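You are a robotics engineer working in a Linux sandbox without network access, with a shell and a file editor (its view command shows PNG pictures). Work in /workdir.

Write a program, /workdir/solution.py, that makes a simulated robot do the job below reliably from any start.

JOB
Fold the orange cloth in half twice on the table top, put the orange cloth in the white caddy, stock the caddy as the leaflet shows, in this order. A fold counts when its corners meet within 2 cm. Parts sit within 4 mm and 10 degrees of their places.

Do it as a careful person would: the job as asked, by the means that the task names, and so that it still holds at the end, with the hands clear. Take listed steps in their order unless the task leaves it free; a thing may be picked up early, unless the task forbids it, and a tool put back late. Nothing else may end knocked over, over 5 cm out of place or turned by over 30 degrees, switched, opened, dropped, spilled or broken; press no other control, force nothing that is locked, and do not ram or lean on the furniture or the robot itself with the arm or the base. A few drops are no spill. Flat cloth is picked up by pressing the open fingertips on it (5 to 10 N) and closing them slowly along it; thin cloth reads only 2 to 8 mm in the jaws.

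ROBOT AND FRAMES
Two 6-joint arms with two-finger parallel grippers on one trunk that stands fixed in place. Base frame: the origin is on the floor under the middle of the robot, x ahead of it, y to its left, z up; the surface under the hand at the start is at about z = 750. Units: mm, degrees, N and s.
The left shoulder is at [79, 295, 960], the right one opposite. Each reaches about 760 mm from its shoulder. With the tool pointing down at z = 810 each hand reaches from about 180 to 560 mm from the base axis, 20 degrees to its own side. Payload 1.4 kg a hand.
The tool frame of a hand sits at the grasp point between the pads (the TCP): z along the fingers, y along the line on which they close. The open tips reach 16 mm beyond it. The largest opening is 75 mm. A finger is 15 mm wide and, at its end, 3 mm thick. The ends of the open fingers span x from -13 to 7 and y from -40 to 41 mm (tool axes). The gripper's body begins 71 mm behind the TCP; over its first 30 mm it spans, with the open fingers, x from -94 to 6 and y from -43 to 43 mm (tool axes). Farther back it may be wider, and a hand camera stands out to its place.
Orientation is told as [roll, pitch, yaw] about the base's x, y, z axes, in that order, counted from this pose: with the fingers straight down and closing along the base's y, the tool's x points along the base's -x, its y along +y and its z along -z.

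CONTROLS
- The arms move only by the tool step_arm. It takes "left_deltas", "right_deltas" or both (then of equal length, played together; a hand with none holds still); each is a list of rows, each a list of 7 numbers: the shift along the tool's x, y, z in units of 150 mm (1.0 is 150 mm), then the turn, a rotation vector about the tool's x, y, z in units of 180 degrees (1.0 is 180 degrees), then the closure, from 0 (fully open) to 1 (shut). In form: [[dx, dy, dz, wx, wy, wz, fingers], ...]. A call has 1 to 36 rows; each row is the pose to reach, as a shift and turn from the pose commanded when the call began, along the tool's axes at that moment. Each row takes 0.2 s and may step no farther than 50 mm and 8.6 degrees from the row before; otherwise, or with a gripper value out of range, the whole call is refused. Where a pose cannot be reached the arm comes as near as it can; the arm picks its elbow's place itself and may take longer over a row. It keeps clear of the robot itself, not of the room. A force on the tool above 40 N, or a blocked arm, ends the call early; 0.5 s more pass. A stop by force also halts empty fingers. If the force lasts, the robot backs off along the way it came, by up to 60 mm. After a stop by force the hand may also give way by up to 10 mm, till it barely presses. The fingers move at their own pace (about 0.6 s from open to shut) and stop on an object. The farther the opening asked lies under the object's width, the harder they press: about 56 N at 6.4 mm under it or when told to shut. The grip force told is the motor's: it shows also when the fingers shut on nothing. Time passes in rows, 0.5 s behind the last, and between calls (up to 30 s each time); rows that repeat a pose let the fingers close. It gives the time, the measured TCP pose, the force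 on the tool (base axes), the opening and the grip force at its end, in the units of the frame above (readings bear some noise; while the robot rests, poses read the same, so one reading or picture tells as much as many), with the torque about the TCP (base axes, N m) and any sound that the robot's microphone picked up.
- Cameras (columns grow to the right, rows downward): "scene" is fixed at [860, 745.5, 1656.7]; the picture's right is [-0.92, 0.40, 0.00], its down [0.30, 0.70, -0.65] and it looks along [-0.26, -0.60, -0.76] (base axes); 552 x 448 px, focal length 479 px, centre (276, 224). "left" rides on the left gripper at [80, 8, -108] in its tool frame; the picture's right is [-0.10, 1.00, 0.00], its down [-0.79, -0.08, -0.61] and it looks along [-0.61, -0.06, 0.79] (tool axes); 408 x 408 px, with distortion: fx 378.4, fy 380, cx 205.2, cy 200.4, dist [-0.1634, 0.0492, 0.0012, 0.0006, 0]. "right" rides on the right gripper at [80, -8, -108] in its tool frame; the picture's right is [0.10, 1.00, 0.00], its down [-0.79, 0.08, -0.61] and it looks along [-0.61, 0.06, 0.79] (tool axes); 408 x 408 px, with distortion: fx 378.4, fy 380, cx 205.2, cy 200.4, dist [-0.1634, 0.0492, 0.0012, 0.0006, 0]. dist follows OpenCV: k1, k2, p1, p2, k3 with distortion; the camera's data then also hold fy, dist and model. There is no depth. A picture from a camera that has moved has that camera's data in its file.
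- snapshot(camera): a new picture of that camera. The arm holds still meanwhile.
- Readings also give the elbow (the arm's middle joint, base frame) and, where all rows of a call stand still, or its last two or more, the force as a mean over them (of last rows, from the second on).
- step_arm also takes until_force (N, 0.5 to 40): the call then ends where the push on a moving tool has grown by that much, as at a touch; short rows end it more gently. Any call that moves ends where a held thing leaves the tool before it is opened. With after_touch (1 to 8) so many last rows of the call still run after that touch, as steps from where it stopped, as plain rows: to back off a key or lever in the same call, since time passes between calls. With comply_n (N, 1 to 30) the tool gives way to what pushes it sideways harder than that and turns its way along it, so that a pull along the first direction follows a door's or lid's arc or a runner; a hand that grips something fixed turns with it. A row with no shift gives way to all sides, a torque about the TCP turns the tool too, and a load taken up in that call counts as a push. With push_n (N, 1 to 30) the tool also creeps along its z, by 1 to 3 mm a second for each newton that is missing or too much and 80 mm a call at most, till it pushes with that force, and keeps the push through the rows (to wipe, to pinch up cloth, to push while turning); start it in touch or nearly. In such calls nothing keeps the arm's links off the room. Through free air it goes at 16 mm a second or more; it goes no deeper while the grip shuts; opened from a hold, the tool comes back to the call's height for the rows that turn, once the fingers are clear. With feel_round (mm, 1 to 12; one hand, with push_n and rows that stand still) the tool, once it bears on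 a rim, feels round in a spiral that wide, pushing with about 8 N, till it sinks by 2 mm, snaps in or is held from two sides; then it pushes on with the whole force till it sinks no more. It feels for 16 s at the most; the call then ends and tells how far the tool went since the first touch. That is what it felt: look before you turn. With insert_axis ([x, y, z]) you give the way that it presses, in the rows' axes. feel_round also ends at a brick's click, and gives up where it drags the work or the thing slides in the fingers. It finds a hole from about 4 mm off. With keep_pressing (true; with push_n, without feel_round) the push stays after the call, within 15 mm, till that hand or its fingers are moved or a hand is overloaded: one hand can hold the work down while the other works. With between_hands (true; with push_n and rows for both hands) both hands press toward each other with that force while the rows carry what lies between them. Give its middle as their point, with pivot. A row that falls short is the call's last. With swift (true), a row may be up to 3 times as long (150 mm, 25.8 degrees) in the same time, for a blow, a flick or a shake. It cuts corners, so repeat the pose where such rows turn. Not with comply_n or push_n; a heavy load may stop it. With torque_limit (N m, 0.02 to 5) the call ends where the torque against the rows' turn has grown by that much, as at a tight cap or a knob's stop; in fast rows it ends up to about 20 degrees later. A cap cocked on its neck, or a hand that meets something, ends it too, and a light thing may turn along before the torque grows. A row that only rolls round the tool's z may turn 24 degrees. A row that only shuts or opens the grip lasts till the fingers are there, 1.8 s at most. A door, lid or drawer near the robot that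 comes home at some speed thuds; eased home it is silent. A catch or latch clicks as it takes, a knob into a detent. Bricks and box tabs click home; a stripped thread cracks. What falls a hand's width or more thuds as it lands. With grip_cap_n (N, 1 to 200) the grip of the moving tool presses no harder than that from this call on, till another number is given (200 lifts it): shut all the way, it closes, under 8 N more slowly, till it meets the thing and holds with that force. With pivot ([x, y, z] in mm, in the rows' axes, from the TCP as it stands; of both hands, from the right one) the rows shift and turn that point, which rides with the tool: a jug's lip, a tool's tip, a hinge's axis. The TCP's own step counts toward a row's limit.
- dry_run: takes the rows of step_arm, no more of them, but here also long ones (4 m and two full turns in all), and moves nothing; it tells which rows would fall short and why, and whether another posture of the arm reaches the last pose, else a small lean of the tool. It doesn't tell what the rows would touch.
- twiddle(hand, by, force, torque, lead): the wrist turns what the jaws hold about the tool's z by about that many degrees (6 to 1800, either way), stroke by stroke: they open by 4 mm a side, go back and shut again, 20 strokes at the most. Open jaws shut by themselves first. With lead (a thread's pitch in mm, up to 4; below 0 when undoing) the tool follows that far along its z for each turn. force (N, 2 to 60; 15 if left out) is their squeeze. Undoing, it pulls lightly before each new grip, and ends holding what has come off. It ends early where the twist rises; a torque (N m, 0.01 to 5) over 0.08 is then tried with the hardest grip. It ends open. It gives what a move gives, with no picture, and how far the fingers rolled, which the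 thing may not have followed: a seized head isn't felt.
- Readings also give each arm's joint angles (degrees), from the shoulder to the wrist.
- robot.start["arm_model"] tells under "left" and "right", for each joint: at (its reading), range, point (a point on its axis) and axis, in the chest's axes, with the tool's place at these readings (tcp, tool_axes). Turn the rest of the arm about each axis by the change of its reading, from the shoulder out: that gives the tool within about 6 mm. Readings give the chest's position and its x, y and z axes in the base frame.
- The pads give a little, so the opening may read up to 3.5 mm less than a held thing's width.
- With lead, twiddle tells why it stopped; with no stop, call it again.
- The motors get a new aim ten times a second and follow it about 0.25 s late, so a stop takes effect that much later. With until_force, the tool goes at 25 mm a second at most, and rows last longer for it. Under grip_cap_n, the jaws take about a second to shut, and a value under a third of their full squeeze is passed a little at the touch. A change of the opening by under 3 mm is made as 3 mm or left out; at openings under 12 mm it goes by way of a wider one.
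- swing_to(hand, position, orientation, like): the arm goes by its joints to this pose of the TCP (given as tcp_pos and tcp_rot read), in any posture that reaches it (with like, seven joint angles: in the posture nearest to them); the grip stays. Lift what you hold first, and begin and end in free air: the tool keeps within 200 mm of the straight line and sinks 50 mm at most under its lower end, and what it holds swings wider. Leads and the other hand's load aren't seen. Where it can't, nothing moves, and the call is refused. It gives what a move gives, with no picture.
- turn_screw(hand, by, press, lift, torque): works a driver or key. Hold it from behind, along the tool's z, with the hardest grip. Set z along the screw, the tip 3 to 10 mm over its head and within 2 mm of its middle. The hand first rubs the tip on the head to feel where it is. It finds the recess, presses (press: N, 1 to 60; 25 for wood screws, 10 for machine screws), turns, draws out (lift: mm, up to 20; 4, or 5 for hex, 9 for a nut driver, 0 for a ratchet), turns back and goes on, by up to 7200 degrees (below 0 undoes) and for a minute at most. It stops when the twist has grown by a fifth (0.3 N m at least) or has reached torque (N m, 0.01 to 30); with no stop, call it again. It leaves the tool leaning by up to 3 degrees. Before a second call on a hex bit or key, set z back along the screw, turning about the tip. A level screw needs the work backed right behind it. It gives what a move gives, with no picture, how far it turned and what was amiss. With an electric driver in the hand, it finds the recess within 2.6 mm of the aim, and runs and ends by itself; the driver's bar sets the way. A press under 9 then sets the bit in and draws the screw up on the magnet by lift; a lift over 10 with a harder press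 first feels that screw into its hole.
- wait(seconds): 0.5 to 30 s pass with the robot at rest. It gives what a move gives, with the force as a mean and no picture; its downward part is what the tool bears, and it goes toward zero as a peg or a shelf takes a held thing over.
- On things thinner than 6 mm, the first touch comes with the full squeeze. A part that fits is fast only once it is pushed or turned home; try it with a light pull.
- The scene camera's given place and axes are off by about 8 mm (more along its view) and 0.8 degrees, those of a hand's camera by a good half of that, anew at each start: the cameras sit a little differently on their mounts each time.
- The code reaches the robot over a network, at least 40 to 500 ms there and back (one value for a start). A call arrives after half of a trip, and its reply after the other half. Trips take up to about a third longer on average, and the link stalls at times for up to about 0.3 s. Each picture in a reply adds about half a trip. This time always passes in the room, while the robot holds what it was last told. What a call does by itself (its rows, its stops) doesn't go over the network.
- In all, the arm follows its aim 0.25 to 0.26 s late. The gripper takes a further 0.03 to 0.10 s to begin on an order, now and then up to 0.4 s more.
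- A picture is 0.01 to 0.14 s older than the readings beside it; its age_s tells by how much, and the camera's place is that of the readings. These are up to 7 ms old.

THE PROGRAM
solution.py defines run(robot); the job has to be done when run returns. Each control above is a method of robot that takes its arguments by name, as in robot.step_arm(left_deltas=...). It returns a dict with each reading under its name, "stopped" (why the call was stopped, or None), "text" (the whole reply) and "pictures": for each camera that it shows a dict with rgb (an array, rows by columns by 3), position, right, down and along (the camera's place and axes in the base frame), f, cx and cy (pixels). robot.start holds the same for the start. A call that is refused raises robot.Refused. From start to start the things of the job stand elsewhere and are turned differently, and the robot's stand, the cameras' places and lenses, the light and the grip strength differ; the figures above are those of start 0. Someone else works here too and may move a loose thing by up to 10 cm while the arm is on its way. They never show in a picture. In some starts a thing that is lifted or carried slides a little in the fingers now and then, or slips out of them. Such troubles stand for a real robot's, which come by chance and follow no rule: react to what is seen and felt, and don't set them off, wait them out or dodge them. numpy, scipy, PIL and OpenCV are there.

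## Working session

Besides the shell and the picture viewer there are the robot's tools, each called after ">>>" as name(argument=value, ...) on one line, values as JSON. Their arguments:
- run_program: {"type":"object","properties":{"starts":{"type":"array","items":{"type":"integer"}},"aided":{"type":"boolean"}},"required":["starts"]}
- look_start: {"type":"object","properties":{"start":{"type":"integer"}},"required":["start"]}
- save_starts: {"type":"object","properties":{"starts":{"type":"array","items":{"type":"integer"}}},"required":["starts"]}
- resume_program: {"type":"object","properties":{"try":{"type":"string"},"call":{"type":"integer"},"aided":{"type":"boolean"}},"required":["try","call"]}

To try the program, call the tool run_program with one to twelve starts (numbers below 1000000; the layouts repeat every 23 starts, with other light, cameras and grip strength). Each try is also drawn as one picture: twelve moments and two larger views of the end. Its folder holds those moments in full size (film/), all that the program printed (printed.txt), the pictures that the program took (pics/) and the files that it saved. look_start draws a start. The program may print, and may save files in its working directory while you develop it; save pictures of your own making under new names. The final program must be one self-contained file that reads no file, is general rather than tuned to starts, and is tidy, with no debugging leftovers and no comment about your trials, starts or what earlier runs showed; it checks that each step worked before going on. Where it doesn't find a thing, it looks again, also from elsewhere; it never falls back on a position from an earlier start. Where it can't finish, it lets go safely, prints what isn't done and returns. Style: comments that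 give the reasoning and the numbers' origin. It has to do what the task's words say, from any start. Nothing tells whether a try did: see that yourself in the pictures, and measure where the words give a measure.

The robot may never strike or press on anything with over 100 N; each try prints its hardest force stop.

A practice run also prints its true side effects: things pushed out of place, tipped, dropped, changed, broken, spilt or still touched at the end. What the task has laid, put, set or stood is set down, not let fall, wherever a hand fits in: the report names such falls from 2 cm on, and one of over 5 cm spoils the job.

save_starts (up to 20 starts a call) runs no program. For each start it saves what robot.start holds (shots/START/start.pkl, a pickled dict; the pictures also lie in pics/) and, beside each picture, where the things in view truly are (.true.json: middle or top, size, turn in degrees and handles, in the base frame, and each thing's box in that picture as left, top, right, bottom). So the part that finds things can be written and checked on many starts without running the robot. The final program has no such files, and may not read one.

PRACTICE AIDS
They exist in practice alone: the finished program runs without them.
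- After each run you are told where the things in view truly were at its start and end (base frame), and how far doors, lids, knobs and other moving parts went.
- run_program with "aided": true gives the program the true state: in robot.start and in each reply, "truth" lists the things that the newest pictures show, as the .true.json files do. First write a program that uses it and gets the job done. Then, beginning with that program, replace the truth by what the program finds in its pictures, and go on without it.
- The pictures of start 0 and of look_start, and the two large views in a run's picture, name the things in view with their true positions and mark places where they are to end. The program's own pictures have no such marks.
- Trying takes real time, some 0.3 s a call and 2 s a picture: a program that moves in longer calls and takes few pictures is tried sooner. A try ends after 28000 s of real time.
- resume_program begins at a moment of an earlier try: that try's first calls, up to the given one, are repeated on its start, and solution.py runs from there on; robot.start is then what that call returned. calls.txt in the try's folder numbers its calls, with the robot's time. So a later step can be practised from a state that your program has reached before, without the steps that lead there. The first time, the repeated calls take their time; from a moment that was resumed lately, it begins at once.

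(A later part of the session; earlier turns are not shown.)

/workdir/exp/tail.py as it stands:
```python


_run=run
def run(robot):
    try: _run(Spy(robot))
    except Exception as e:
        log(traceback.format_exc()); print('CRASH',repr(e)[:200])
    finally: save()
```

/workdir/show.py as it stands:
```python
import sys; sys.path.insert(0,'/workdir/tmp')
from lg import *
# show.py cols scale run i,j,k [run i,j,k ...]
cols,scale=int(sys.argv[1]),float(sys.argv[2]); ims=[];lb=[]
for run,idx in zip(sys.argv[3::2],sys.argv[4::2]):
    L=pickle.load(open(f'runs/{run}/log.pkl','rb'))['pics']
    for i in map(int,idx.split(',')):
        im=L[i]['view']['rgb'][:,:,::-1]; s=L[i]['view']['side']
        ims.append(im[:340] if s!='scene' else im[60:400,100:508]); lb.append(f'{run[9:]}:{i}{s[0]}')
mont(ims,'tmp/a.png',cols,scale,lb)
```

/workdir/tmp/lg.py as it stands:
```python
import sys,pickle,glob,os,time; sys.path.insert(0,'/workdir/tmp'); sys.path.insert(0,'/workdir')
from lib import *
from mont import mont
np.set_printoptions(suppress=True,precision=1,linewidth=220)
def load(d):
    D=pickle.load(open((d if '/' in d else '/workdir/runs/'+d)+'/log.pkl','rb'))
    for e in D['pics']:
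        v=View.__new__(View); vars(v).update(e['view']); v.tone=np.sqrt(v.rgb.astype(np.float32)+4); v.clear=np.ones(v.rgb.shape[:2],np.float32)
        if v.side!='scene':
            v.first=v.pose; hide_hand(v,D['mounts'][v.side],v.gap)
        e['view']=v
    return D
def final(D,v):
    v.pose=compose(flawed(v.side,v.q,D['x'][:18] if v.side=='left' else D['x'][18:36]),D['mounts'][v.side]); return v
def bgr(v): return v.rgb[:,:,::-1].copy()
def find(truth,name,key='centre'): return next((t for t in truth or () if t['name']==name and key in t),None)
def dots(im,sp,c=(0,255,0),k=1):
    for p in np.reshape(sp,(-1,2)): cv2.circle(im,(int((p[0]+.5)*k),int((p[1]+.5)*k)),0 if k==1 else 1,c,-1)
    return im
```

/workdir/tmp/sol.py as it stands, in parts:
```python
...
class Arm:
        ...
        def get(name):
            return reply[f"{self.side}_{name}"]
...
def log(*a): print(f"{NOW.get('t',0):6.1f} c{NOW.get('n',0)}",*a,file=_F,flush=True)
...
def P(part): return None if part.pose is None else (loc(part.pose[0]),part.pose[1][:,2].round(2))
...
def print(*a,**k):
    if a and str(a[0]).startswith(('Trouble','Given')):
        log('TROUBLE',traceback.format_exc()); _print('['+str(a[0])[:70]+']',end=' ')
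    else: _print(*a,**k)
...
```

```bash
cd /workdir && cat > tmp/f4.py <<'EOF'
import sys,re,glob,numpy as np
np.set_printoptions(suppress=True,linewidth=220,precision=0)
def T(l): return np.array([[float(x) for x in c.split(',')] for c in l.split(' T ')[-1].split()[:4]])
def V(l): return [np.array(x.replace(',',' ').split(),float) for x in re.findall(r'\[([^\[\]()]*)\]',l)]
for fold in (0,1):
  print('fold',fold+1); A=[]
  for d in sorted(sum([glob.glob(f'/workdir/runs/{r}_start*') for r in sys.argv[1:]],[])):
    L=[l.replace('array','') for l in open(d+'/log.txt')]
    fr=[i for i,l in enumerate(L) if 'STATE free' in l]; la=[i for i,l in enumerate(L) if 'STATE laid' in l]
    if len(fr)<=fold: continue
    a,f=la[fold],fr[fold]; sk=max(i for i in range(a) if '## seek' in L[i]); rb=max(i for i in range(sk) if '## rim_below' in L[i])
    sc=max(i for i in range(a) if 'STATE scooped' in L[i]); me=max(i for i in range(sc) if '## measure' in L[i])
    seen=dict(zip(map(int,re.findall(r'(-?1): ',L[sk])),V(L[sk]))); v=V(L[a]); K,P,Q=T(L[rb]),T(L[a]),T(L[f])
    if fold==0:
      out=[]
      for k,(side,top,bot) in enumerate(((-1,0,3),(1,1,2))):
        tip,hook=v[3*k],v[3*k+1]; e=seen.get(side,np.full(2,np.nan))-K[bot,:2]
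        row=np.r_[e,(P-K)[bot,:2],P[top]-tip,hook,(Q-P)[top,:2],(Q[top]-Q[bot])[:2]]; out.append(row)
        print(d[-4:],side,'seen-true',row[:2],'lying moved',row[2:4],'held-tip',row[4:7],'hook',hook,'fell',row[9:11],'off',row[11:],'lying',K[bot,:2],'jaws',v[3*k+2])
      A.append(out)
    else:
      side=-next(iter(seen)) if seen else 1; o=[3,0,1,2] if side==1 else [2,1,0,3]; tip,hook=v[:2]; m=np.array((side,1)); M=T(L[me])
      row=np.r_[(seen.get(-side,np.full(2,np.nan))-K[o[0],:2])*m,(P-K)[o[0],:2]*m,(P[o[3]]-tip)[:2]*m,(P[o[2]]-tip)[:2]*m,hook*m,(Q-P)[o[3],:2]*m,(Q[o[3]]-Q[o[0]])[:2]*m,(M[o[2]]-M[o[3]])[:2]*m]
      print(d[-4:],side,'seen-true',row[:2],'lying moved',row[2:4],'outer-tip',row[4:6],'inner-tip',row[6:8],'hook',row[8:10],'fell',row[10:12],'off',row[12:14],'pre',row[14:],'jaws',v[2]); A.append(row)
  print(np.nanmean(A,0)); print(np.nanstd(A,0))
EOF
python tmp/f4.py 041 042
```

```text
fold 1
2461 -1 seen-true [-3. -0.] lying moved [-3.  6.] held-tip [-17.  -4.  13.] hook [-21. -12.] fell [ -3. -11.] off [ 6. -3.] lying [159.  12.] jaws [26. -0.  1.]
2461 1 seen-true [-2. -3.] lying moved [-4. -2.] held-tip [ 15. -10.  26.] hook [ 24. -10.] fell [  9. -17.] off [4. 0.] lying [399.  16.] jaws [ 27. -30.   1.]
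2465 -1 seen-true [-2. -1.] lying moved [-2.  1.] held-tip [-15.  -7.  18.] hook [-22. -17.] fell [-12. -17.] off [2. 3.] lying [138.  28.] jaws [22. 12.  1.]
2465 1 seen-true [-2. -2.] lying moved [1. 1.] held-tip [19. -7. 14.] hook [ 23. -15.] fell [  3. -12.] off [0. 9.] lying [377.   2.] jaws [ 31. -11.   1.]
2468 -1 seen-true [2. 1.] lying moved [-2.  8.] held-tip [-23.  -4.   7.] hook [-22. -10.] fell [-2. -9.] off [ 2. -3.] lying [133.  23.] jaws [ 26. -10.   1.]
2468 1 seen-true [ 3. -1.] lying moved [2. 0.] held-tip [23. -5. 12.] hook [ 23. -10.] fell [ -4. -16.] off [3. 6.] lying [374.   0.] jaws [ 26. -40.   1.]
2472 -1 seen-true [-5.  1.] lying moved [-3.  4.] held-tip [-20.  -4.  12.] hook [-24. -15.] fell [ -2. -14.] off [6. 0.] lying [157.  12.] jaws [23.  1.  1.]
2472 1 seen-true [-4. -1.] lying moved [-3.  0.] held-tip [22. -5. 14.] hook [ 24. -18.] fell [  5. -16.] off [ 1. 10.] lying [397.  17.] jaws [ 27. -31.   1.]
2474 -1 seen-true [-2.  0.] lying moved [0. 0.] held-tip [-17.  -8.  14.] hook [-21. -15.] fell [ -3. -18.] off [ 9. -2.] lying [166.   5.] jaws [27.  0.  1.]
2474 1 seen-true [ 1. -4.] lying moved [-1.  0.] held-tip [18. -5. 19.] hook [ 24. -14.] fell [ 10. -13.] off [7. 3.] lying [404.  29.] jaws [ 27. -41.   1.]
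2479 -1 seen-true [-7. -1.] lying moved [-2.  3.] held-tip [-16.  -6.  19.] hook [-22. -20.] fell [ -7. -18.] off [-1.  0.] lying [144.  25.] jaws [23. 11.  1.]
2479 1 seen-true [-6. -1.] lying moved [1. 2.] held-tip [26. -4.  9.] hook [ 21. -14.] fell [  2. -11.] off [0. 6.] lying [383.   0.] jaws [ 29. -11.   1.]
2481 -1 seen-true [-4.  0.] lying moved [-3.  1.] held-tip [-14.  -5.  15.] hook [-23. -14.] fell [ -6. -13.] off [5. 1.] lying [163.  14.] jaws [25.  4.  1.]
2481 1 seen-true [-7. -3.] lying moved [0. 1.] held-tip [16.  2. 23.] hook [ 24. -12.] fell [ 14. -23.] off [0. 0.] lying [402.  28.] jaws [ -3. -24.   1.]
2482 -1 seen-true [-2. -0.] lying moved [-2.  6.] held-tip [-14.  -8.  17.] hook [-20. -16.] fell [ -2. -14.] off [ 9. -4.] lying [163.  11.] jaws [27.  0.  1.]
2482 1 seen-true [-1. -4.] lying moved [-1. -1.] held-tip [16. -6. 20.] hook [ 24. -12.] fell [ 13. -14.] off [6. 4.] lying [402.  37.] jaws [ 27. -40.   1.]
2485 -1 seen-true [-1. -0.] lying moved [0. 1.] held-tip [-22.  -8.  12.] hook [-21. -17.] fell [ -4. -15.] off [ 0. 11.] lying [144.  10.] jaws [ 26. -10.   1.]
2485 1 seen-true [ 0. -3.] lying moved [1. 0.] held-tip [20. -2.  9.] hook [24. -9.] fell [  2. -11.] off [ 0. 14.] lying [384.   5.] jaws [ 26. -40.   1.]
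2487 -1 seen-true [-5. -1.] lying moved [ 5. -2.] held-tip [-19.  -6.  12.] hook [-21. -17.] fell [ -1. -25.] off [-2.  4.] lying [168.   5.] jaws [38. -7.  1.]
2487 1 seen-true [ -3. -18.] lying moved [-7.  0.] held-tip [ 8. -1. 23.] hook [ 23. -19.] fell [ 13. -21.] off [-1. -5.] lying [407.  19.] jaws [  1. -27.   1.]
2489 -1 seen-true [ 1. -1.] lying moved [-3.  5.] held-tip [-24.  -8.  14.] hook [-23. -15.] fell [  0. -13.] off [6. 3.] lying [136.  17.] jaws [ 33. -30.   1.]
2489 1 seen-true [ 4. -0.] lying moved [0. 1.] held-tip [16.  7. 14.] hook [ 22. -14.] fell [  5. -18.] off [ 5. 16.] lying [375.   8.] jaws [ -3. -37.   1.]
2490 -1 seen-true [2. 2.] lying moved [2. 4.] held-tip [-22.  -5.  10.] hook [-21. -13.] fell [ -1. -14.] off [2. 5.] lying [150.   6.] jaws [28. 21. -1.]
2490 1 seen-true [2. 3.] lying moved [-1.  2.] held-tip [18. -7. 10.] hook [ 23. -11.] fell [  1. -10.] off [4. 8.] lying [392.   9.] jaws [ 23. -11.   1.]
2500 -1 seen-true [-0.  2.] lying moved [-2.  3.] held-tip [-21.  -7.  16.] hook [-21. -18.] fell [ -3. -11.] off [ 4. 10.] lying [129.  35.] jaws [17.  1.  1.]
2500 1 seen-true [-2. -2.] lying moved [0. 0.] held-tip [21. -7. 13.] hook [ 22. -15.] fell [  1. -10.] off [ 3. 16.] lying [369.   7.] jaws [ 33. -21.   1.]
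2502 -1 seen-true [-5. -2.] lying moved [ 1. -1.] held-tip [-15.  -4.  21.] hook [-25. -19.] fell [-13. -13.] off [-1. 13.] lying [136.  34.] jaws [20. 12.  1.]
2502 1 seen-true [-5. -2.] lying moved [0. 0.] held-tip [26. -7.  9.] hook [ 26. -14.] fell [  1. -14.] off [-5. 11.] lying [375.   0.] jaws [ 33. -11.   1.]
2504 -1 seen-true [-2. -0.] lying moved [-8. -1.] held-tip [-16.  -6.  14.] hook [-22. -14.] fell [ -5. -27.] off [13. -4.] lying [171.   4.] jaws [27.  0.  1.]
2504 1 seen-true [-1. -3.] lying moved [-4. -1.] held-tip [22. -7. 18.] hook [ 25. -14.] fell [  4. -18.] off [ 9. 10.] lying [410.  26.] jaws [ 27. -40.   1.]
2505 -1 seen-true [ 1. -1.] lying moved [-1. -7.] held-tip [-20.  -3.  19.] hook [-24. -15.] fell [  1. -39.] off [11. -4.] lying [155.  12.] jaws [11. -1.  1.]
2505 1 seen-true [  3. -15.] lying moved [ 0. -2.] held-tip [20.  4. 16.] hook [ 24. -18.] fell [  5. -19.] off [5. 6.] lying [394.  29.] jaws [ -9. -39.   1.]
[[ -2.  -0.  -1.   2. -18.  -6.  15. -22. -15.  -4. -17.   4.   2.]
 [ -1.  -4.  -1.   0.  19.  -4.  16.  24. -14.   5. -15.   3.   7.]]
[[3. 1. 3. 4. 3. 1. 4. 1. 3. 4. 7. 4. 5.]
 [3. 5. 2. 1. 4. 5. 5. 1. 3. 5. 4. 3. 6.]]
fold 2
2461 1 seen-true [ 1. -4.] lying moved [ 3. -7.] outer-tip [-24. -11.] inner-tip [-20. -22.] hook [ 21. -20.] fell [-4. -4.] off [-5.  5.] pre [ 4. -2.] jaws [69. 18.  1.]
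2465 1 seen-true [ 0. -1.] lying moved [ 0. -5.] outer-tip [-45.  -6.] inner-tip [-39. -16.] hook [ 42. -19.] fell [-2.  0.] off [-4. 18.] pre [1. 8.] jaws [69. 29.  1.]
2468 1 seen-true [7. 0.] lying moved [  2. -10.] outer-tip [-42.  -5.] inner-tip [-39. -14.] hook [ 37. -10.] fell [ 2. -4.] off [ 3. 12.] pre [4. 6.] jaws [69. 17.  1.]
2472 1 seen-true [-0.  0.] lying moved [ 2. -8.] outer-tip [-19.  -9.] inner-tip [-15. -14.] hook [ 24. -16.] fell [-3.  0.] off [5. 9.] pre [ 3. 10.] jaws [59. 17.  1.]
2474 1 seen-true [-2. -4.] lying moved [-1. -9.] outer-tip [-13.  -8.] inner-tip [-14. -19.] hook [ 22. -15.] fell [  0. -11.] off [10. -2.] pre [8. 2.] jaws [48. 41.  1.]
2479 1 seen-true [-9. -0.] lying moved [ 2. -8.] outer-tip [-38. -12.] inner-tip [-30. -24.] hook [ 40. -17.] fell [-5. -5.] off [-12.   7.] pre [-1.  5.] jaws [69. 28.  1.]
2481 1 seen-true [ 0. -2.] lying moved [  4. -12.] outer-tip [-20.  -1.] inner-tip [-18. -12.] hook [ 26. -15.] fell [ -6. -14.] off [-1. 10.] pre [ 0. -1.] jaws [24. 43.  1.]
2482 1 seen-true [-4. -4.] lying moved [  3. -12.] outer-tip [-13.  -3.] inner-tip [-14. -11.] hook [ 24. -14.] fell [ -2. -12.] off [4. 7.] pre [6. 5.] jaws [26. 42.  1.]
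2485 1 seen-true [ 2. -0.] lying moved [  2. -10.] outer-tip [-32. -15.] inner-tip [-26. -13.] hook [ 23. -17.] fell [-2.  5.] off [-9. 18.] pre [ 0. 14.] jaws [70. 18.  1.]
2487 1 seen-true [-4.  0.] lying moved [ 2. -5.] outer-tip [-26. -16.] inner-tip [-14. -30.] hook [ 22. -22.] fell [-2.  0.] off [-14.  12.] pre [-3. -4.] jaws [69. 18.  1.]
2489 1 seen-true [ 8. -3.] lying moved [ 0. -5.] outer-tip [-50.  -8.] inner-tip [-46.  -5.] hook [ 41. -17.] fell [3. 2.] off [ 1. 13.] pre [ 5. 12.] jaws [69. 18.  1.]
2490 1 seen-true [2. 0.] lying moved [  2. -15.] outer-tip [-21.  -8.] inner-tip [-20. -10.] hook [ 22. -14.] fell [-6. -1.] off [ 1. 20.] pre [4. 8.] jaws [41. 17.  1.]
2500 1 seen-true [2. 1.] lying moved [ 3. -7.] outer-tip [-33.  -7.] inner-tip [-30.  -5.] hook [ 30. -22.] fell [0. 0.] off [-2. 20.] pre [ 3. 16.] jaws [50. 18.  1.]
2502 1 seen-true [-10.   1.] lying moved [ 4. -9.] outer-tip [-32.  -7.] inner-tip [-20. -14.] hook [ 30. -22.] fell [-3.  0.] off [-15.  24.] pre [-4. 11.] jaws [60. 20.  1.]
2505 1 seen-true [ 2. -3.] lying moved [  2. -15.] outer-tip [-32.   1.] inner-tip [-29.  -2.] hook [ 26. -10.] fell [-3. -2.] off [-3. 16.] pre [4. 7.] jaws [48. 41.  1.]
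[ -0.  -1.   2.  -9. -29.  -8. -25. -14.  29. -17.  -2.  -3.  -3.  13.   2.   6.]
[ 5.  2.  1.  3. 11.  5. 10.  7.  8.  4.  3.  5.  7.  7.  3.  6.]
```

```bash
cd /workdir && last(){ echo $(grep "STATE scooped\|STATE laid\|STATE free" runs/$1/log.txt | tail -3 | sed 's/ T .*//' | awk '{print $NF}' | paste -sd,),$(grep "PIC" runs/$1/log.txt | tail -1 | awk '{print $4}'); }; python show.py 4 1 042_start2490 $(last 042_start2490) 042_start2487 $(last 042_start2487) 042_start2502 $(last 042_start2502); grep -A30 "STATE scooped" runs/042_start2490/log.txt | tail -24 | cut -c1-200
```

```text
 237.4 c109 vantage True 0.05s
 237.4 c109 route (24, np.float64(0.0)) 0.01s
 241.8 c110   go l 16 [-79.1  47.2 324.3] e [-1.  -0.4  3.7] [-0.6 -0.8  0.6] F [ 1.7 -0.9  2.8] gap 74.9  
 241.8 c111 PIC 35 left locate
 241.8 c111 see_caddy True 0.07s
--
 259.7 c121 STATE scooped 39 T 139,-6,38 141,-2,42 134,7,38 139,-18,28
 262.9 c122   go l 10 [185.4   6.4 131.7] e [-3.5  0.7 -3.2] [ 0.7  0.5 -0.4] F [-0.4  0.7 -2.2] gap 7.6  
 266.7 c123   go l 15 [-19.7 194.8 133.3] e [-3.2  4.3 -4.5] [0.7 0.9 0.3] F [-2.4  0.4 -1.5] gap 7.6  
 270.3 c124   go l 14 [-15.6 163.2  27.3] e [ 9.5  0.2 10.7] [ 0.6 -2.8 -0. ] F [0.5 0.3 4. ] gap 7.6  
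 270.3 c125 PIC 40 left let_go
 270.3 c125 STATE laid [(([-15.6, 163.2,  27.3]), ([-43.4, -20.3]), ([47.7,  9.6, -1. ]))] 40 T -61,155,40 -58,156,46 -63,162,48 -61,147,36
 274.4 c126   go l 13 [-12.5 133.3  97.2] e [-0.1 -1.8  3.1] [-0.7 -0.4  0.2] F [ 0.2  0.2 -1.5] gap 56.2  
 274.4 c127 PIC 41 left let_go
 274.4 c127 STATE free 41 T -62,140,48 -60,144,53 -70,155,49 -63,138,43
 274.4 c127 vantage True 0.07s
 274.4 c127 route (15, np.float64(0.0)) 0.01s
 277.2 c128   go l 8 [-77.3  51.6 323.8] e [ 2.8 -2.1  3.2] [-1.1 -1.4  0.6] F [ 0.2 -0.1 -0.9] gap 74.9  
 277.2 c129 PIC 42 left is_in
 277.2 c129 see_caddy True 0.08s
 277.2 c129 STATE in T -62,140,48 -60,144,53 -70,155,49 -63,138,43
 277.2 c129 @@ in 1 [2, 15, 4, 18, 17, 7]
 277.2 c129 route (13, np.float64(0.0)) 0.00s
 281.9 c130   go l 17 [-264.9 -116.6  237.1] e [-0.8 -0.4  2.8] [ 0.5 -0.4  0.3] F [2.2 1.2 0.8] gap 74.9  
```

```bash
cd /workdir; ls; wc -l src/*.py; cat mk.sh
```

```text
an1.py
an10.py
an11.py
an2.py
an3.py
an4.py
an5.py
an6.py
an7.py
an8.py
an9.py
exp
fake.py
lay.py
mk.sh
mont.py
old
pics
runs
shots
show.py
solution.py
src
start0
t_caddy.py
t_survey.py
tab.py
tl.sh
tmp
zoom.py
   172 src/10_geometry.py
   216 src/20_arm.py
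   194 src/25_shape.py
   150 src/30_view.py
   132 src/40_caddy.py
   258 src/50_survey.py
   244 src/60_parts.py
   400 src/65_kit.py
   569 src/70_cloth.py
   242 src/80_stock.py
   103 src/90_run.py
  2680 total
#!/bin/bash
# mk.sh [exp/file.py] : tmp/sol.py = all modules + debug helpers (+ experiment); tmp/lib.py = modules alone
cat src/*.py > tmp/lib.py
cat src/*.py exp/dbg.py exp/hooks.py $@ exp/tail.py > tmp/sol.py
```

```bash
cd /workdir; cat src/70_cloth.py
```

```text
# ------------------------------------------------------------------ seeing the cloth

CLOTH, LAYER = 246.0, 6.0    # its side and its thickness
LEFT, RIGHT, NEAR, FAR = -1, 1, -1, 1


def cloth_rim(view, room, top):
    """The outline of a cloth that is `top` high: points (x, y) in the room's frame, and their outward normals."""
    mask = cv2.morphologyEx(orange(view) * view.clear, cv2.MORPH_OPEN, np.ones((3, 3)))
    mask = cv2.morphologyEx(mask, cv2.MORPH_CLOSE, np.ones((11, 11))).astype(np.uint8)    # the dark gaps between layers
    contours = cv2.findContours(mask, cv2.RETR_EXTERNAL, cv2.CHAIN_APPROX_NONE)[0]
    rim = [np.zeros((0, 4))]

    def outward(points):
        return unit(np.roll(points, -5, 0) - np.roll(points, 5, 0)) @ vec((0, 1), (-1, 0))

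    for contour in contours:
        if cv2.contourArea(contour) > max(300, 0.2 * max(map(cv2.contourArea, contours))):
            spots = contour[:, 0] + 0.5 * outward(contour[:, 0].astype(float))
            # The camera sees the foot of an edge that faces it, and the top of one that faces away.
            foot, brink = [room.local(view.on_level(spots, TABLE_Z + z))[:, :2] for z in (2, top - 2)]
            normals = -outward(foot)
            facing = (normals * (room.local(view.pose[0])[:2] - foot)).sum(1) > 0
            rim.append(np.c_[np.where(facing[:, None], foot, brink), normals][view.shows(spots + 4 * outward(spots))])
    return np.hsplit(np.vstack(rim), 2)


def cloth_corner(rim, side, end=NEAR):
    """Where a side's edge and the near or far edge of an outline meet, or None."""
    points, normals = rim
    if len(points) < 30:
        return None
    tip = points[(points @ (side, end)).argmax()]
    lines = []
    for out in ((0, end), (side, 0)):
        on = points[(normals @ out > 0.8) & (abs(norm(points - tip) - 29) < 25)]
        if len(on) < 10 or norm(np.ptp(on, axis=0)) < 14:
            return None
        lines.append(cv2.fitLine(on.astype(np.float32), cv2.DIST_HUBER, 0.7, 0.01, 0.001).reshape(2, 2))
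    (a, on_a), (b, on_b) = lines
    if abs(a @ b) > 0.6:
        return None
    corner = on_a + a * np.linalg.solve(np.c_[a, -b], on_b - on_a)[0]
    return corner.astype(float) if norm(corner - tip) < 20 else None


def along_rim(rim, corner, distance, reach):
    """The point on the line of an outline's near edge at `distance` to the right of a corner, or None. The
    line is fitted to what lies within `reach` of that corner."""
    offsets = rim[0][rim[1][:, 1] < -0.8] - corner
    offsets = offsets[(abs(offsets[:, 1]) < 0.35 * abs(offsets[:, 0]) + 3) & (norm(offsets) < reach)]
    if len(offsets) < 20 or np.ptp(offsets[:, 0]) < 40:
        return None
    way = cv2.fitLine(offsets.astype(np.float32), cv2.DIST_HUBER, 0.7, 0.01, 0.001)[:2, 0]
    return corner + distance * way * np.sign(way[0])


# ------------------------------------------------------------------ folding the cloth

# Pinched up from the flat, the cloth comes with a pleat of any depth, too uncertain for corners that are to
# meet. So it is slid a little over the table's edge and taken by its faces. A finger needs 13 mm of it;
# from 20 mm on, it droops.
OVERHANG = 16.0
INSET = 22.0    # mm from a corner to the fingers that hold it, as a rule
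LEAST_GAP = {1: 1.8, 2: 4.15, 4: 7.4}    # squeezed, so many layers read more than this
PRESS = 4.0     # N on the cloth, to slide it
CLOTH_LEFT = CADDY_HALF + 17    # where its left edge is to be: beside the caddy, far from the parts


class Cloth:
    """Both folds bring the corners to the table's near edge, where a hand can take them again.
    A hand's `jaws` are (slant, lean, camera): see `axes`."""

    def __init__(self, kit):
        self.kit, self.survey, self.room = kit, kit.survey, kit.room
        self.hands = {LEFT: self.survey.arms["left"], RIGHT: self.survey.arms["right"]}
        self.layers = 1
        self.open_side = None    # where all four corners lie after the second fold
        self.corners = vec((CLOTH_LEFT, 0), (CLOTH_LEFT + CLOTH, 0))    # the near ones, left and right
        self.outline = None    # as last measured
        self.hooks = {}    # by arm: the held corner from the fingertips, as the cloth lay when it was taken
        self.turned_side = RIGHT    # the end that the second fold turns over
        self.inset = INSET
        self.thin_grips = 0    # how often the fingers have missed a layer at this step

    @property
    def top(self):
        return self.layers * LAYER

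    @property
    def overhang(self):
        """Of two layers the upper one lies a little farther in, and must overhang too."""
        return OVERHANG + 3 * (self.layers == 2) + 3 * min(self.thin_grips, 2)

    def corner(self, side):
        return self.corners[(side + 1) // 2]

    def grip_spot(self, side):
        return self.corner(side) + unit(self.corner(-side) - self.corner(side)) * self.inset

    def tip(self, arm):
        return self.room.local(fingertips(arm))

    def past(self, view):
        """A view without the parts and the other hand."""
        other = self.room.other(self.survey.arms[view.side])
        return view.without(np.vstack([self.kit.balls(), body(other, other.pose, other.gap)]))

    def rim(self, view):
        return cloth_rim(self.past(view), self.room, self.top)

    def near_corners(self, rim):
        """By side, those that an outline shows. The second crease is a wide loop and makes no corner."""
        sides = (LEFT, RIGHT) if self.layers < 4 else (self.open_side,)
        seen = {side: corner for side in sides if (corner := cloth_corner(rim, side)) is not None}
        if self.layers == 4 and seen:
            seen[-self.open_side] = along_rim(rim, seen[self.open_side], -self.open_side * CLOTH / 2, 80)
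        return {side: corner for side, corner in seen.items() if corner is not None}

    def measure(self, depth=60):
        """Looks for the near corners and the outline up to `depth` mm in. It looks from before the edge,
        where the lowest layer, whose height is known, makes the outline."""
        width = CLOTH / (2 if self.layers == 4 else 1)
        aims, found, views = self.corners, {}, []
        for attempt in range(6):
            points = self.room.at(*(aims[:, None] + grid((-20, 20), (-10, depth))).reshape(-1, 2).T)
            arms = sorted(self.kit.arms, key=lambda arm: norm(points.mean(0) - TURRET[arm.side]))
            self.room.park(arms[1])
            views.append(self.survey.look(arms[0], points, 130 + 0.85 * width + 40 * attempt, earlier=views,
                                          slope=unit(self.room.frame[1] @ (0, 0.1 * self.layers, -1))))
            self.survey.see_edge(views[-1])
            rim = self.rim(views[-1])
            found.update(self.near_corners(rim))
            if len(found) == 2 and abs(norm(found[RIGHT] - found[LEFT]) - width) < 25 + 10 * attempt:
                self.corners, self.outline = vec(found[LEFT], found[RIGHT]), rim[0]
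                return
            # Look again where the cloth was seen, or farther along.
            aims = vec(*np.percentile(rim[0], (3, 97), axis=0)) if len(rim[0]) else aims + (150 * (-1) ** attempt, 50)
            aims[:, 1] = aims[:, 1].min()
        raise Trouble("the cloth's corners were not found")

    def has_moved(self, arm):
        """Whether a new picture misses the outline where it was."""
        view = self.past(self.survey.picture(arm))
        view.clear = cv2.erode(view.clear, np.ones((15, 15)), borderValue=0)
        old = self.outline[self.outline[:, 1] > 0]    # what overhangs may droop, and looks different from each side
        steep = unit(view.pose[0] - self.room.at(*old.T))[:, 2] > 0.6
        old = old[view.shows(view.project(self.room.at(*old.T))) & steep][::3]
        new = np.vstack([self.rim(self.survey.update(view))[0], (0, 0)])
        return len(old) > 10 and np.median(norm(old[:, None] - new).min(1)) > 12 + self.top / 2

    def choose(self, options):
        """For one arm or both: of many ways, those that suit best together. An arm's ways are given as their
        costs and their stages, each stage as (poses by way and moment, gap, weight). Returns the total cost
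        and the ways' numbers by arm."""
        best, balls, costs = {}, [], []
        for arm, (cost, *stages) in options.items():
            for poses, _, weight in stages:
                rooms = joint_room(arm.joints(poses))
                cost = cost + weight * (np.maximum(20 - rooms, 0) ** 2 / 500 + np.maximum(6 - rooms, 0) ** 2).sum((1, 2))
            tried = np.argsort(cost)[:250]
            for poses, gap, weight in stages:
                cost[tried] += weight * self.room.strain(arm, chosen(poses, tried), gap, (self.room.other(arm).side,)).sum(1) / 3
            best[arm] = tried[np.argsort(cost[tried])[:25]]
            balls.append(np.hstack([body(arm, chosen(poses, best[arm]), gap)[..., len(FINGER_BALLS):, :] for poses, gap, _ in stages]))
            costs.append(cost[best[arm]])
        total = costs[0]
        if len(options) == 2:
            total = costs[0][:, None] + costs[1] + [(crowding(one, balls[1]) ** 2).sum((1, 2)) / 3 for one in balls[0]]
        return total.min(), {arm: best[arm][i] for arm, i in zip(best, np.unravel_index(total.argmin(), total.shape))}

    def approach(self, poses, openings):
        if len(poses) == 1:
            self.room.park(self.room.other(next(iter(poses))))
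        for number, arm in enumerate(sorted(poses, key=lambda arm: apart(arm.pose, poses[arm])[0])):
            self.room.travel(arm, poses[arm], opening=openings[arm], ask=number == 0)

    def drag(self, starts, ends):
        """Presses shut fingertips on the cloth at one or two places, and slides these to their ends."""
        turns = grid(range(-60, 61, 30), range(-10, 31, 10), range(-105, 106, 15))

        def option(arm, i):
            points = self.room.at(*vec(starts[i], starts[i], ends[i]).T, self.top + vec(35, -4, -4))
            axes = tool(arm.bearing(points[1]) + turns[:, 0], turns[:, 1], turns[:, 2])
            return (turns[:, 1] / 25) ** 2 + (turns[:, 0] / 100) ** 2, (placed(points, axes[:, None]), 0, 1)

        teams = [self.kit.arms] if len(starts) == 2 else [[arm] for arm in self.kit.arms]
        teams = [{arm: option(arm, i) for i, arm in enumerate(team)} for team in teams]
        (_, numbers), team = min(((self.choose(team), team) for team in teams), key=lambda pair: pair[0][0])
        hovers, presses = [{arm: chosen(team[arm][1][0], (numbers[arm], moment)) for arm in team} for moment in (0, 1)]
        self.approach(hovers, dict.fromkeys(team, 0))
        if any(self.has_moved(arm) for arm in team):
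            return
        glide({arm: [shifted(pose, 12 * Z), pose, arm.leaning(pose, FINGERTIPS, -PRESS * Z)]
               for arm, pose in presses.items()}, 45, free=False)
        shifts = {arm: self.room.at(*end) - self.room.at(*start) for arm, start, end in zip(team, starts, ends)}
        goals = {arm: fingertips(arm) + shift for arm, shift in shifts.items()}
        # The soft arm lags by 10 to 20 mm. It is led on bit by bit, as too much overhang cannot be undone.
        glide({arm: [arm.leaning(placed(goals[arm], presses[arm][1]), FINGERTIPS, PRESS * (0.2 * unit(shift) - Z))]
               for arm, shift in shifts.items()}, 45, free=False)
        inward = self.room.frame[1][:, 1]
        for _ in range(6):
            rests = {arm: at_height(goals[arm] - fingertips(arm), 0) for arm in team}
            if max(abs(rest @ inward) for rest in rests.values()) < 1.6:
                break
            glide({arm: [shifted(arm.pose, 0.7 * rest + np.clip(rest @ inward, -1.5, 1.5) * inward)]
                   for arm, rest in rests.items()}, 30, free=False, onward=True)
        glide({arm: [arm.leaning(arm.pose, FINGERTIPS, -PRESS * Z)] for arm in team}, 60, free=False)
        glide({arm: [shifted(arm.pose, 10 * Z), shifted(arm.pose, 60 * Z)] for arm in team}, 70)

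    def bring(self, sides):
        """Slides the cloth until it overhangs the edge at the sides that are to be taken."""
        taken = np.isin((LEFT, RIGHT), sides)
        for attempt in range(7):
            self.measure()
            along, width = unit(self.corners[1] - self.corners[0]), norm(self.corners[1] - self.corners[0])
            if self.layers == 4:    # one hand is all that fits
                shares, goals = vec(0.5), self.corners - (0, self.grip_spot(*sides)[1] + OVERHANG)
            else:
                shares, goals = vec(0.15, 0.85), np.c_[CLOTH_LEFT + vec(0, width), np.where(taken, -self.overhang, -4)]
            off, slacks = abs(goals - self.corners), np.where(taken, 3.5, 10)
            if (off[:, 1] < slacks + 0.5 * attempt).all() and off[:, 0].mean() < 10 + 5 * attempt:
                return
            starts, ends = [corners[0] + np.outer(shares, corners[1] - corners[0]) for corners in (self.corners, goals)]
            inward = np.maximum(16 - np.minimum(starts, ends)[:, 1:], 25)    # the fingers stay over the table
            self.drag(starts + inward * (-along[1], along[0]), ends + inward * (0, 1))
        raise Trouble("the cloth could not be slid to the table's edge")

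    def axes(self, jaws):
        """Tool axes with one finger above the other: they point into the table, `slant` degrees from the
        vertical, and `lean` to the right along their pads. The `camera` is on that side of them."""
        slant, lean, camera = np.moveaxis(np.asarray(jaws, float), -1, 0)
        return self.room.frame[1] @ about(X, slant) @ about(-Y, lean) @ about(Z, 90 + 90 * camera) @ FINGERS_DOWN

    def jaws(self, axes, camera):
        """The reverse of `axes`. A roll of the fingers shows as a camera's side that is not quite whole."""
        slant, lean, roll = Rotation.from_matrix(self.room.frame[1].T @ axes @ FINGERS_DOWN).as_euler("XYZ", degrees=True)
        return vec(slant, -lean, camera + wrap(roll - 90 - 90 * camera) / 90)

    def jaw_pose(self, points, gaps, jaws):
        """The poses that bring the lower fingertip to points in the room's frame."""
        axes = self.axes(jaws)
        anchors = FINGERTIPS + (np.sign(jaws[..., 2]) * gaps / 2)[..., None] * Y
        return placed(carried(self.room.frame, points), axes, anchors)

    @property
    def headroom(self):
        """How high the upper finger stays: the creases are loops, and raise the layers near them."""
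        return 1.25 * self.top + 7

    def scoop_way(self, side, slant):
        """Rows (x, y, z, gap) for the lower fingertip: from above, down past the overhang, in under it, up, and
        only then to the table's edge. The upper one stays off the cloth to the last, or it would rake more in."""
        rise = np.sin(np.radians(slant))[..., None]
        low = -np.minimum(22, FULL_GAP * rise - self.headroom + 2)
        ys = np.r_[[-self.overhang - 15] * 3, -11, -9, -8, -2]
        zs = np.where(np.isin(np.arange(7), (2, 3)), low, vec(60, 15, 0, 0, -8, 3, 5))
        gaps = np.clip((self.headroom - np.where(np.arange(7) < 2, low, zs)) / rise, 12, FULL_GAP)
< truncated lines 261-334 >
...ere they must."""
        like, ways = {arm: arm.pose for arm in self.hooks}, {arm: [] for arm in self.hooks}
        last = {arm: (fingertips(arm), arm.pose[1]) for arm in self.hooks}
        for wish in wishes:
            wish = {arm: (self.room.at(*point), axes) for arm, (point, axes) in wish.items()}
            steps = int(max(apart(last[arm], wish[arm])[0] for arm in wish) / 45) + 1
            for step in range(1, steps + 1):
                like = self.room.contrive({arm: blend(last[arm], wish[arm], step / steps) for arm in wish}, 4, like)
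                for arm, pose in like.items():
                    ways[arm].append(pose)
            last = wish
        return glide(ways, speed)

    def carry(self, wishes, speed):
        stopped = self.lead(wishes, speed) and self.lead(wishes[-1:], speed / 2)
        if stopped or min(arm.gap for arm in self.hooks) < 1:
            raise Trouble(f"the cloth could not be carried: {stopped or 'it slipped out'}")

    def after_trouble(self):
        """Lays down near the edge what the hands still hold."""
        arms = list(self.hooks)
        if arms:
            self.lead([{arm: ((max(self.tip(arm)[0], CLOTH_LEFT), 0, self.top + 12), arm.pose[1]) for arm in arms}], 60)
            grip({arm: [40] * 2 for arm in arms})
            self.unhook()
            glide({arm: [backed(arm.pose, 45), shifted(backed(arm.pose, 45), 30 * Z)] for arm in arms}, 60)

    def unhook(self):
        for arm in self.hooks:
            arm.load = NO_LOAD
        self.hooks = {}

    def rim_below(self, arm, camera):
        """The outline of what lies under a hand that holds the cloth, which hides all beyond its lower finger."""
        view = self.survey.picture(arm)
        self.survey.see_edge(view, 8, 1)
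        a, b = view.project(carried(arm.pose, vec((0, 16 * camera, 200), (0, 16 * camera, -20))))
        beside = (np.dstack(np.meshgrid(*map(np.arange, view.size))) - a) @ vec(b[1] - a[1], a[0] - b[0]) * camera > 0
        view.clear = view.clear * beside
        return self.rim(view)

    def let_go(self, cameras, steepest=90):
        """Draws the lower fingers out from under the laid edge; wide open, the upper ones stay off it. The cloth
        would ride along on a flat finger, so the slant may be brought down to `steepest` meanwhile."""
        rows = vec((0, 0, 0, 0), (0, -4, 2, 20), (0, -16, 3, 48), (0, -38, 5, 48), (0, -52, 50, 48))
        ways = {arm: np.r_[self.tip(arm), arm.gap] + rows for arm in self.hooks}
        like, jaws = {arm: arm.pose for arm in ways}, {arm: [self.jaws(arm.pose[1], cameras[arm])] for arm in ways}
        self.unhook()
        for row, share in enumerate((0.7, 1, 1, 1), 1):
            poses = {arm: self.jaw_pose(way[row, :3], way[row, 3], jaws[arm][0] - share * max(jaws[arm][0][0] - steepest, 0) * X)
                     for arm, way in ways.items()}
            like = self.room.contrive({arm: (carried(pose, FINGERTIPS), pose[1]) for arm, pose in poses.items()}, rows[row, 3], like)
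            for arm, pose in like.items():
                jaws[arm].append(self.jaws(pose[1], cameras[arm]))
        self.trace(ways, jaws, 45, free=False)

    def above(self, takes, corners, middle, inward, up, slant=None):
        """A wish for `carry`: the held corners that far toward the middle, inward and up from the lying ones.
        `takes` gives by arm the side of its lying corner and its jaws."""
        return {arm: (np.r_[corners[side] + (-side * (abs(self.hooks[arm][0]) + middle), inward - self.hooks[arm][1]), self.top + up],
                      self.axes((slant or jaws[0], *jaws[1:]))) for arm, (side, jaws) in takes.items()}

    def seek(self, takes, expected, looks):
        """The lying corners by side, as far as they are seen from the `looks` above their expected places."""
        seen = {}
        for look in looks:
            self.carry([self.above(takes, expected | seen, *look)], 70)
            rims = {side: self.rim_below(arm, jaws[2]) for arm, (side, jaws) in takes.items()}
            for side, rim in rims.items():
                corner = cloth_corner(rim, side)
                if corner is not None and norm(corner - expected[side]) < 55:
                    seen[side] = corner
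            if len(seen) == 1 < len(takes):    # the other one lies along the edge
                (side, corner), = seen.items()
                corner = along_rim([*map(np.vstack, zip(*rims.values()))], corner, -side * (CLOTH - 5), CLOTH)
                seen.update({} if corner is None else {-side: corner})
            if len(seen) == len(takes):
                break
        return seen

    def lay(self, takes, corners, way):
        """Brings the held corners down on the lying ones and lets go."""
        self.carry([self.above(takes, corners, *row) for row in way], 45)
        self.carry([self.above(takes, corners, *way[-1])], 45)    # the soft arm may have stayed short
        self.let_go({arm: jaws[2] for arm, (_, jaws) in takes.items()}, 32)
        self.layers, self.thin_grips = 2 * self.layers, 0
        for side, place in corners.items():
            self.corner(side)[:] = place

    def first_fold(self):
        """The far corners are out of the hands' reach. So the cloth is lifted by its near ones and trailed
        onto the table, its far corners ending at the edge; then the held ones are brought back onto them."""
        # Rows (y, z, slant). Hung clear of the table, the cloth comes up over the edge taut and straight.
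        way = vec((-12, 45, 27), (-45, 235, 27), (-45, 110, 27), (30, 100, 27), (100, 100, 27), (178, 110, 27),
                  (135, 85, 27), (70, 68, 20), (22, 15, 27))
        # The right end is laid nearer to the robot, where a hand has more freedom; but a part may be in its way.
        self.layers = 2
        self.turned_side = LEFT if 1.5 * self.plan_turn(LEFT)[0] + 3 < self.plan_turn(RIGHT)[0] else RIGHT
        self.layers, self.inset = 1, INSET
        for _ in range(4):
            self.bring((LEFT, RIGHT))
            options, choices = {}, {}
            for side, arm in self.hands.items():
                jaws, costs, scoop = self.scooping(side)
                points = np.c_[np.full(len(way), self.grip_spot(side)[0]), way[:, :2]]
                choices[arm], options[arm] = jaws, (costs, *scoop, self.carrying(points[2:], way[2:, 2], jaws))
            numbers = self.choose(options)[1]
            if self.scoop({arm: (side, choices[arm][numbers[arm]]) for side, arm in self.hands.items()}):
                break
        else:
            raise Trouble("the cloth's corners could not be taken")
        takes = {arm: (side, np.r_[27, choices[arm][numbers[arm], 1:]]) for side, arm in self.hands.items()}
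        xs = {side: self.tip(arm)[0] - side for side, arm in self.hands.items()}
        higher, expected = dict.fromkeys(xs, 0), {side: vec(self.corner(side)[0], 0) for side in xs}

        def trail(rows, speed):
            self.carry([{arm: ((xs[side], y, z + higher[side] * (y > 150)), self.axes(jaws))
                         for arm, (side, jaws) in takes.items()} for y, z, _ in rows], speed)

        trail(way[:1], 60)
        trail(way[1:3], 110)
        trail(way[3:7], 85)
        for again in (True, True, False):
            seen = self.seek(takes, expected, [(0, 72, 66, 9), (0, 45, 62, 9), (0, 18, 50, 9)])
            # A corner that still overhangs droops, and looks nearer to the edge than it is: it is drawn farther in.
            ys = {side: seen[side][1] if side in seen else -20 for side in xs}
            if min(ys.values()) > -8 or not again:
                break
            higher = {side: higher[side] + np.clip(1.2 * (10 - ys[side]), 0, 35) for side in xs}
            trail(way[[6, 5, 6]], 85)
        # The crease rolls on as far as it is ever pulled, and not back: the first row is just taut. Turning an
        # end over will shift its two layers by 13 mm inward and 8 mm along; half of that is laid in the other way.
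        aims = {side: corner + (4 * self.turned_side, 4 + 2 * (side == self.turned_side)) for side, corner in (expected | seen).items()}
        self.lay(takes, aims, [(0, 40, 62, 9), (0, 15, 22), (0, 9, 6)])
        if not self.corners_meet():
            self.layers = 1    # hung by the corners that stick out, it will be flat again
            raise Trouble("the first fold's corners do not meet")

    def corners_meet(self):
        """Layers that are 2 cm apart make the outline about as much larger than the folded cloth. It is seen a
        few mm too large in any case, and too small where a hand hides it."""
        self.measure(140)
        sides = np.sort(cv2.minAreaRect(self.outline.astype(np.float32))[1])
        return (sides < (CLOTH / 2 + 17, CLOTH * 2 / self.layers + 17 + 12 * (self.layers == 2))).all()

    def turning(self, side, jaws, slants):
        """The fingertips' points, and the axes for these jaws and laying slants, that turn this side's end over.
        The hand turns with the cloth and only bends it; a twist would swing the lying half round."""
        shares = np.arange(1, 7) / 8
        start, end = np.r_[self.grip_spot(side) + (0, OVERHANG), 8], np.r_[self.grip_spot(-side) + (0, OVERHANG), 40]
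        # The fingers go round the crease, a little within the length of the end that they hold.
        points = start + np.outer(0.5 - 0.5 * np.cos(np.pi * shares), end - start) + np.outer(np.sin(np.pi * shares), (97 - self.inset) * Z)
        points[:, 1] += (0, 0, 5, 15, 25, 35)
        rolled = self.room.frame[1] @ about(Y, -side * 180 * shares) @ self.room.frame[1].T
        bent = jaws[..., None, :] + (180 - slants - jaws[..., 0])[..., None, None] * shares[:, None] * X
        return points, rolled @ self.axes(bent)

    def rolling(self, side):
        """Plans to turn the end at this side over onto the other. Returns the cost, the arm, the jaws that take
        the end and those that lay it. The steeper these are, the less flat the end comes to lie."""
        jaws, costs, scoop = self.scooping(side, (-side,))    # the camera passes under the hand
        number, slants = grid(range(len(jaws)), range(30, 71, 10)).astype(int).T
        skew = heading(self.corners[1] - self.corners[0])
        laying = np.c_[slants, -jaws[number, 1] - 2 * skew, -jaws[number, 2]]
        costs = costs[number] + ((70 - slants) / 20) ** 2
        points = np.r_[self.grip_spot(-side), self.top] + vec((0, 18, 8), (0, -20, 8), (0, 52, 50))
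        over, axes = self.turning(side, jaws[number], slants)
        stages = (*[(chosen(poses, number), *rest) for poses, *rest in scoop], (placed(self.room.at(*over.T), axes), 8, 0.3),
                  self.carrying(points, np.c_[slants, slants, 0 * slants + 25], laying))
        cost, numbers = min((self.choose({arm: (costs, *stages)}) for arm in self.kit.arms), key=lambda pair: pair[0])
        (arm, best), = numbers.items()
        return cost, arm, jaws[number[best]], laying[best]

    def plan_turn(self, side):
        """Where the robot's body or a part is in the hand's way, the end is taken farther from its corner."""
        plans = {}
        for inset in (INSET, INSET + 9, INSET + 18):
            self.inset = inset
            plans[inset] = self.rolling(side)
        self.inset = min(plans, key=lambda inset: plans[inset][0] * (1 + (inset - INSET) / 40) + (inset - INSET) / 2)
        return plans[self.inset]

    def second_fold(self):
        """One hand takes an end by its two corners and turns it over onto the other end."""
        side = self.turned_side
        for _ in range(4):
            self.bring((side,))
            _, arm, jaws, laying = self.plan_turn(side)
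            if self.scoop({arm: (side, jaws)}):
                break
        else:
            raise Trouble("the folded cloth's end could not be taken")
        self.carry([{arm: wish} for wish in zip(*self.turning(side, jaws, laying[0]))], 75)
        # The end's far corner hangs down and sticks where it first touches. So the end is carried 38 mm too far
        # inward, and trailed back into place.
        takes, expected = {arm: (-side, laying)}, {-side: self.corner(-side) - (8 * side, 0)}
        seen = self.seek(takes, expected, [(10, 38, 50, 25), (10, 42, 55, 10), (25, 30, 55, 15)])
        self.lay(takes, expected | seen, [(4, 22, 27, (laying[0] + 25) / 2), (2, -2 - max(45 - laying[0], 0) / 3, 8)])
        self.corner(side)[:] = self.corner(-side) + (side * CLOTH / 2, 0)
        self.open_side = -side

    def put_in(self):
        """Takes the folded cloth by its near edge and lays it in the caddy's tray."""
        side, self.inset = self.open_side, 45    # four layers hang straight only if held near the middle
        # It is laid 10 mm short of the block, which leaves the finger room to come out; in the tray's
        # middle if a hand reaches that. Rows (x, y, z, slant) from there: it is trailed back into place.
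        places = self.room.local(carried(self.survey.caddy, grid(vec(0, 20, 40) + 16 * side, [BLOCK_FRONT - 118], [TRAY_FLOOR + 12])))
        way = vec((0, 45, 122, 45), (0, 45, 80, 45), (0, 28, 38, 45), (0, 0, 0, 45), (0, -42, 2, 45))
        for _ in range(4):
            self.bring((side,))
            jaws, costs, scoop = self.scooping(side)
            number, place = grid(range(len(jaws)), range(len(places))).astype(int).T
            stages = (*[(chosen(poses, number), *rest) for poses, *rest in scoop],
                      self.carrying(places[place, None] + way[2:, :3], way[2:, 3], jaws[number]))
            (arm, best), = min((self.choose({arm: (costs[number] + 0.3 * place, *stages)}) for arm in self.kit.arms),
                               key=lambda pair: pair[0])[1].items()
            jaws, place = jaws[number[best]], places[place[best]]
            if self.scoop({arm: (side, jaws)}):
                break
        else:
            raise Trouble("the folded cloth could not be taken")
        x, laying = self.tip(arm)[0], np.r_[way[-1, 3], jaws[1:]]
        self.carry([{arm: (point, self.axes(jaws))} for point in ((x, 2, 45), (x, 10, 135))], 70)
        for rows, speed in ((way[:1], 110), (way[1:-1], 55)):
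            self.carry([{arm: (place + row[:3], self.axes(laying))} for row in rows], speed)
        self.let_go({arm: laying[2]}, 35)

    def is_in(self):
        """Whether the cloth's outline lies within the tray. From now on the hands keep clear of it there."""
        view = self.survey.look(self.hands[LEFT], self.survey.caddy_corners(), 320)
        self.survey.see_caddy(view, 30)
        rim = self.room.at(*self.rim(view)[0].T, TRAY_RIM)
        self.room.things["cloth"] = np.c_[rim, np.full(len(rim), 6)][::12]
        x, y, _ = ((rim - self.survey.caddy[0]) @ self.survey.caddy[1]).T
        inside = (abs(x) < CADDY_HALF + 8) & (y > TRAY_BACK - 8) & (y < BLOCK_FRONT + 12)
        return inside.sum() > max(100, 0.9 * len(rim))
```

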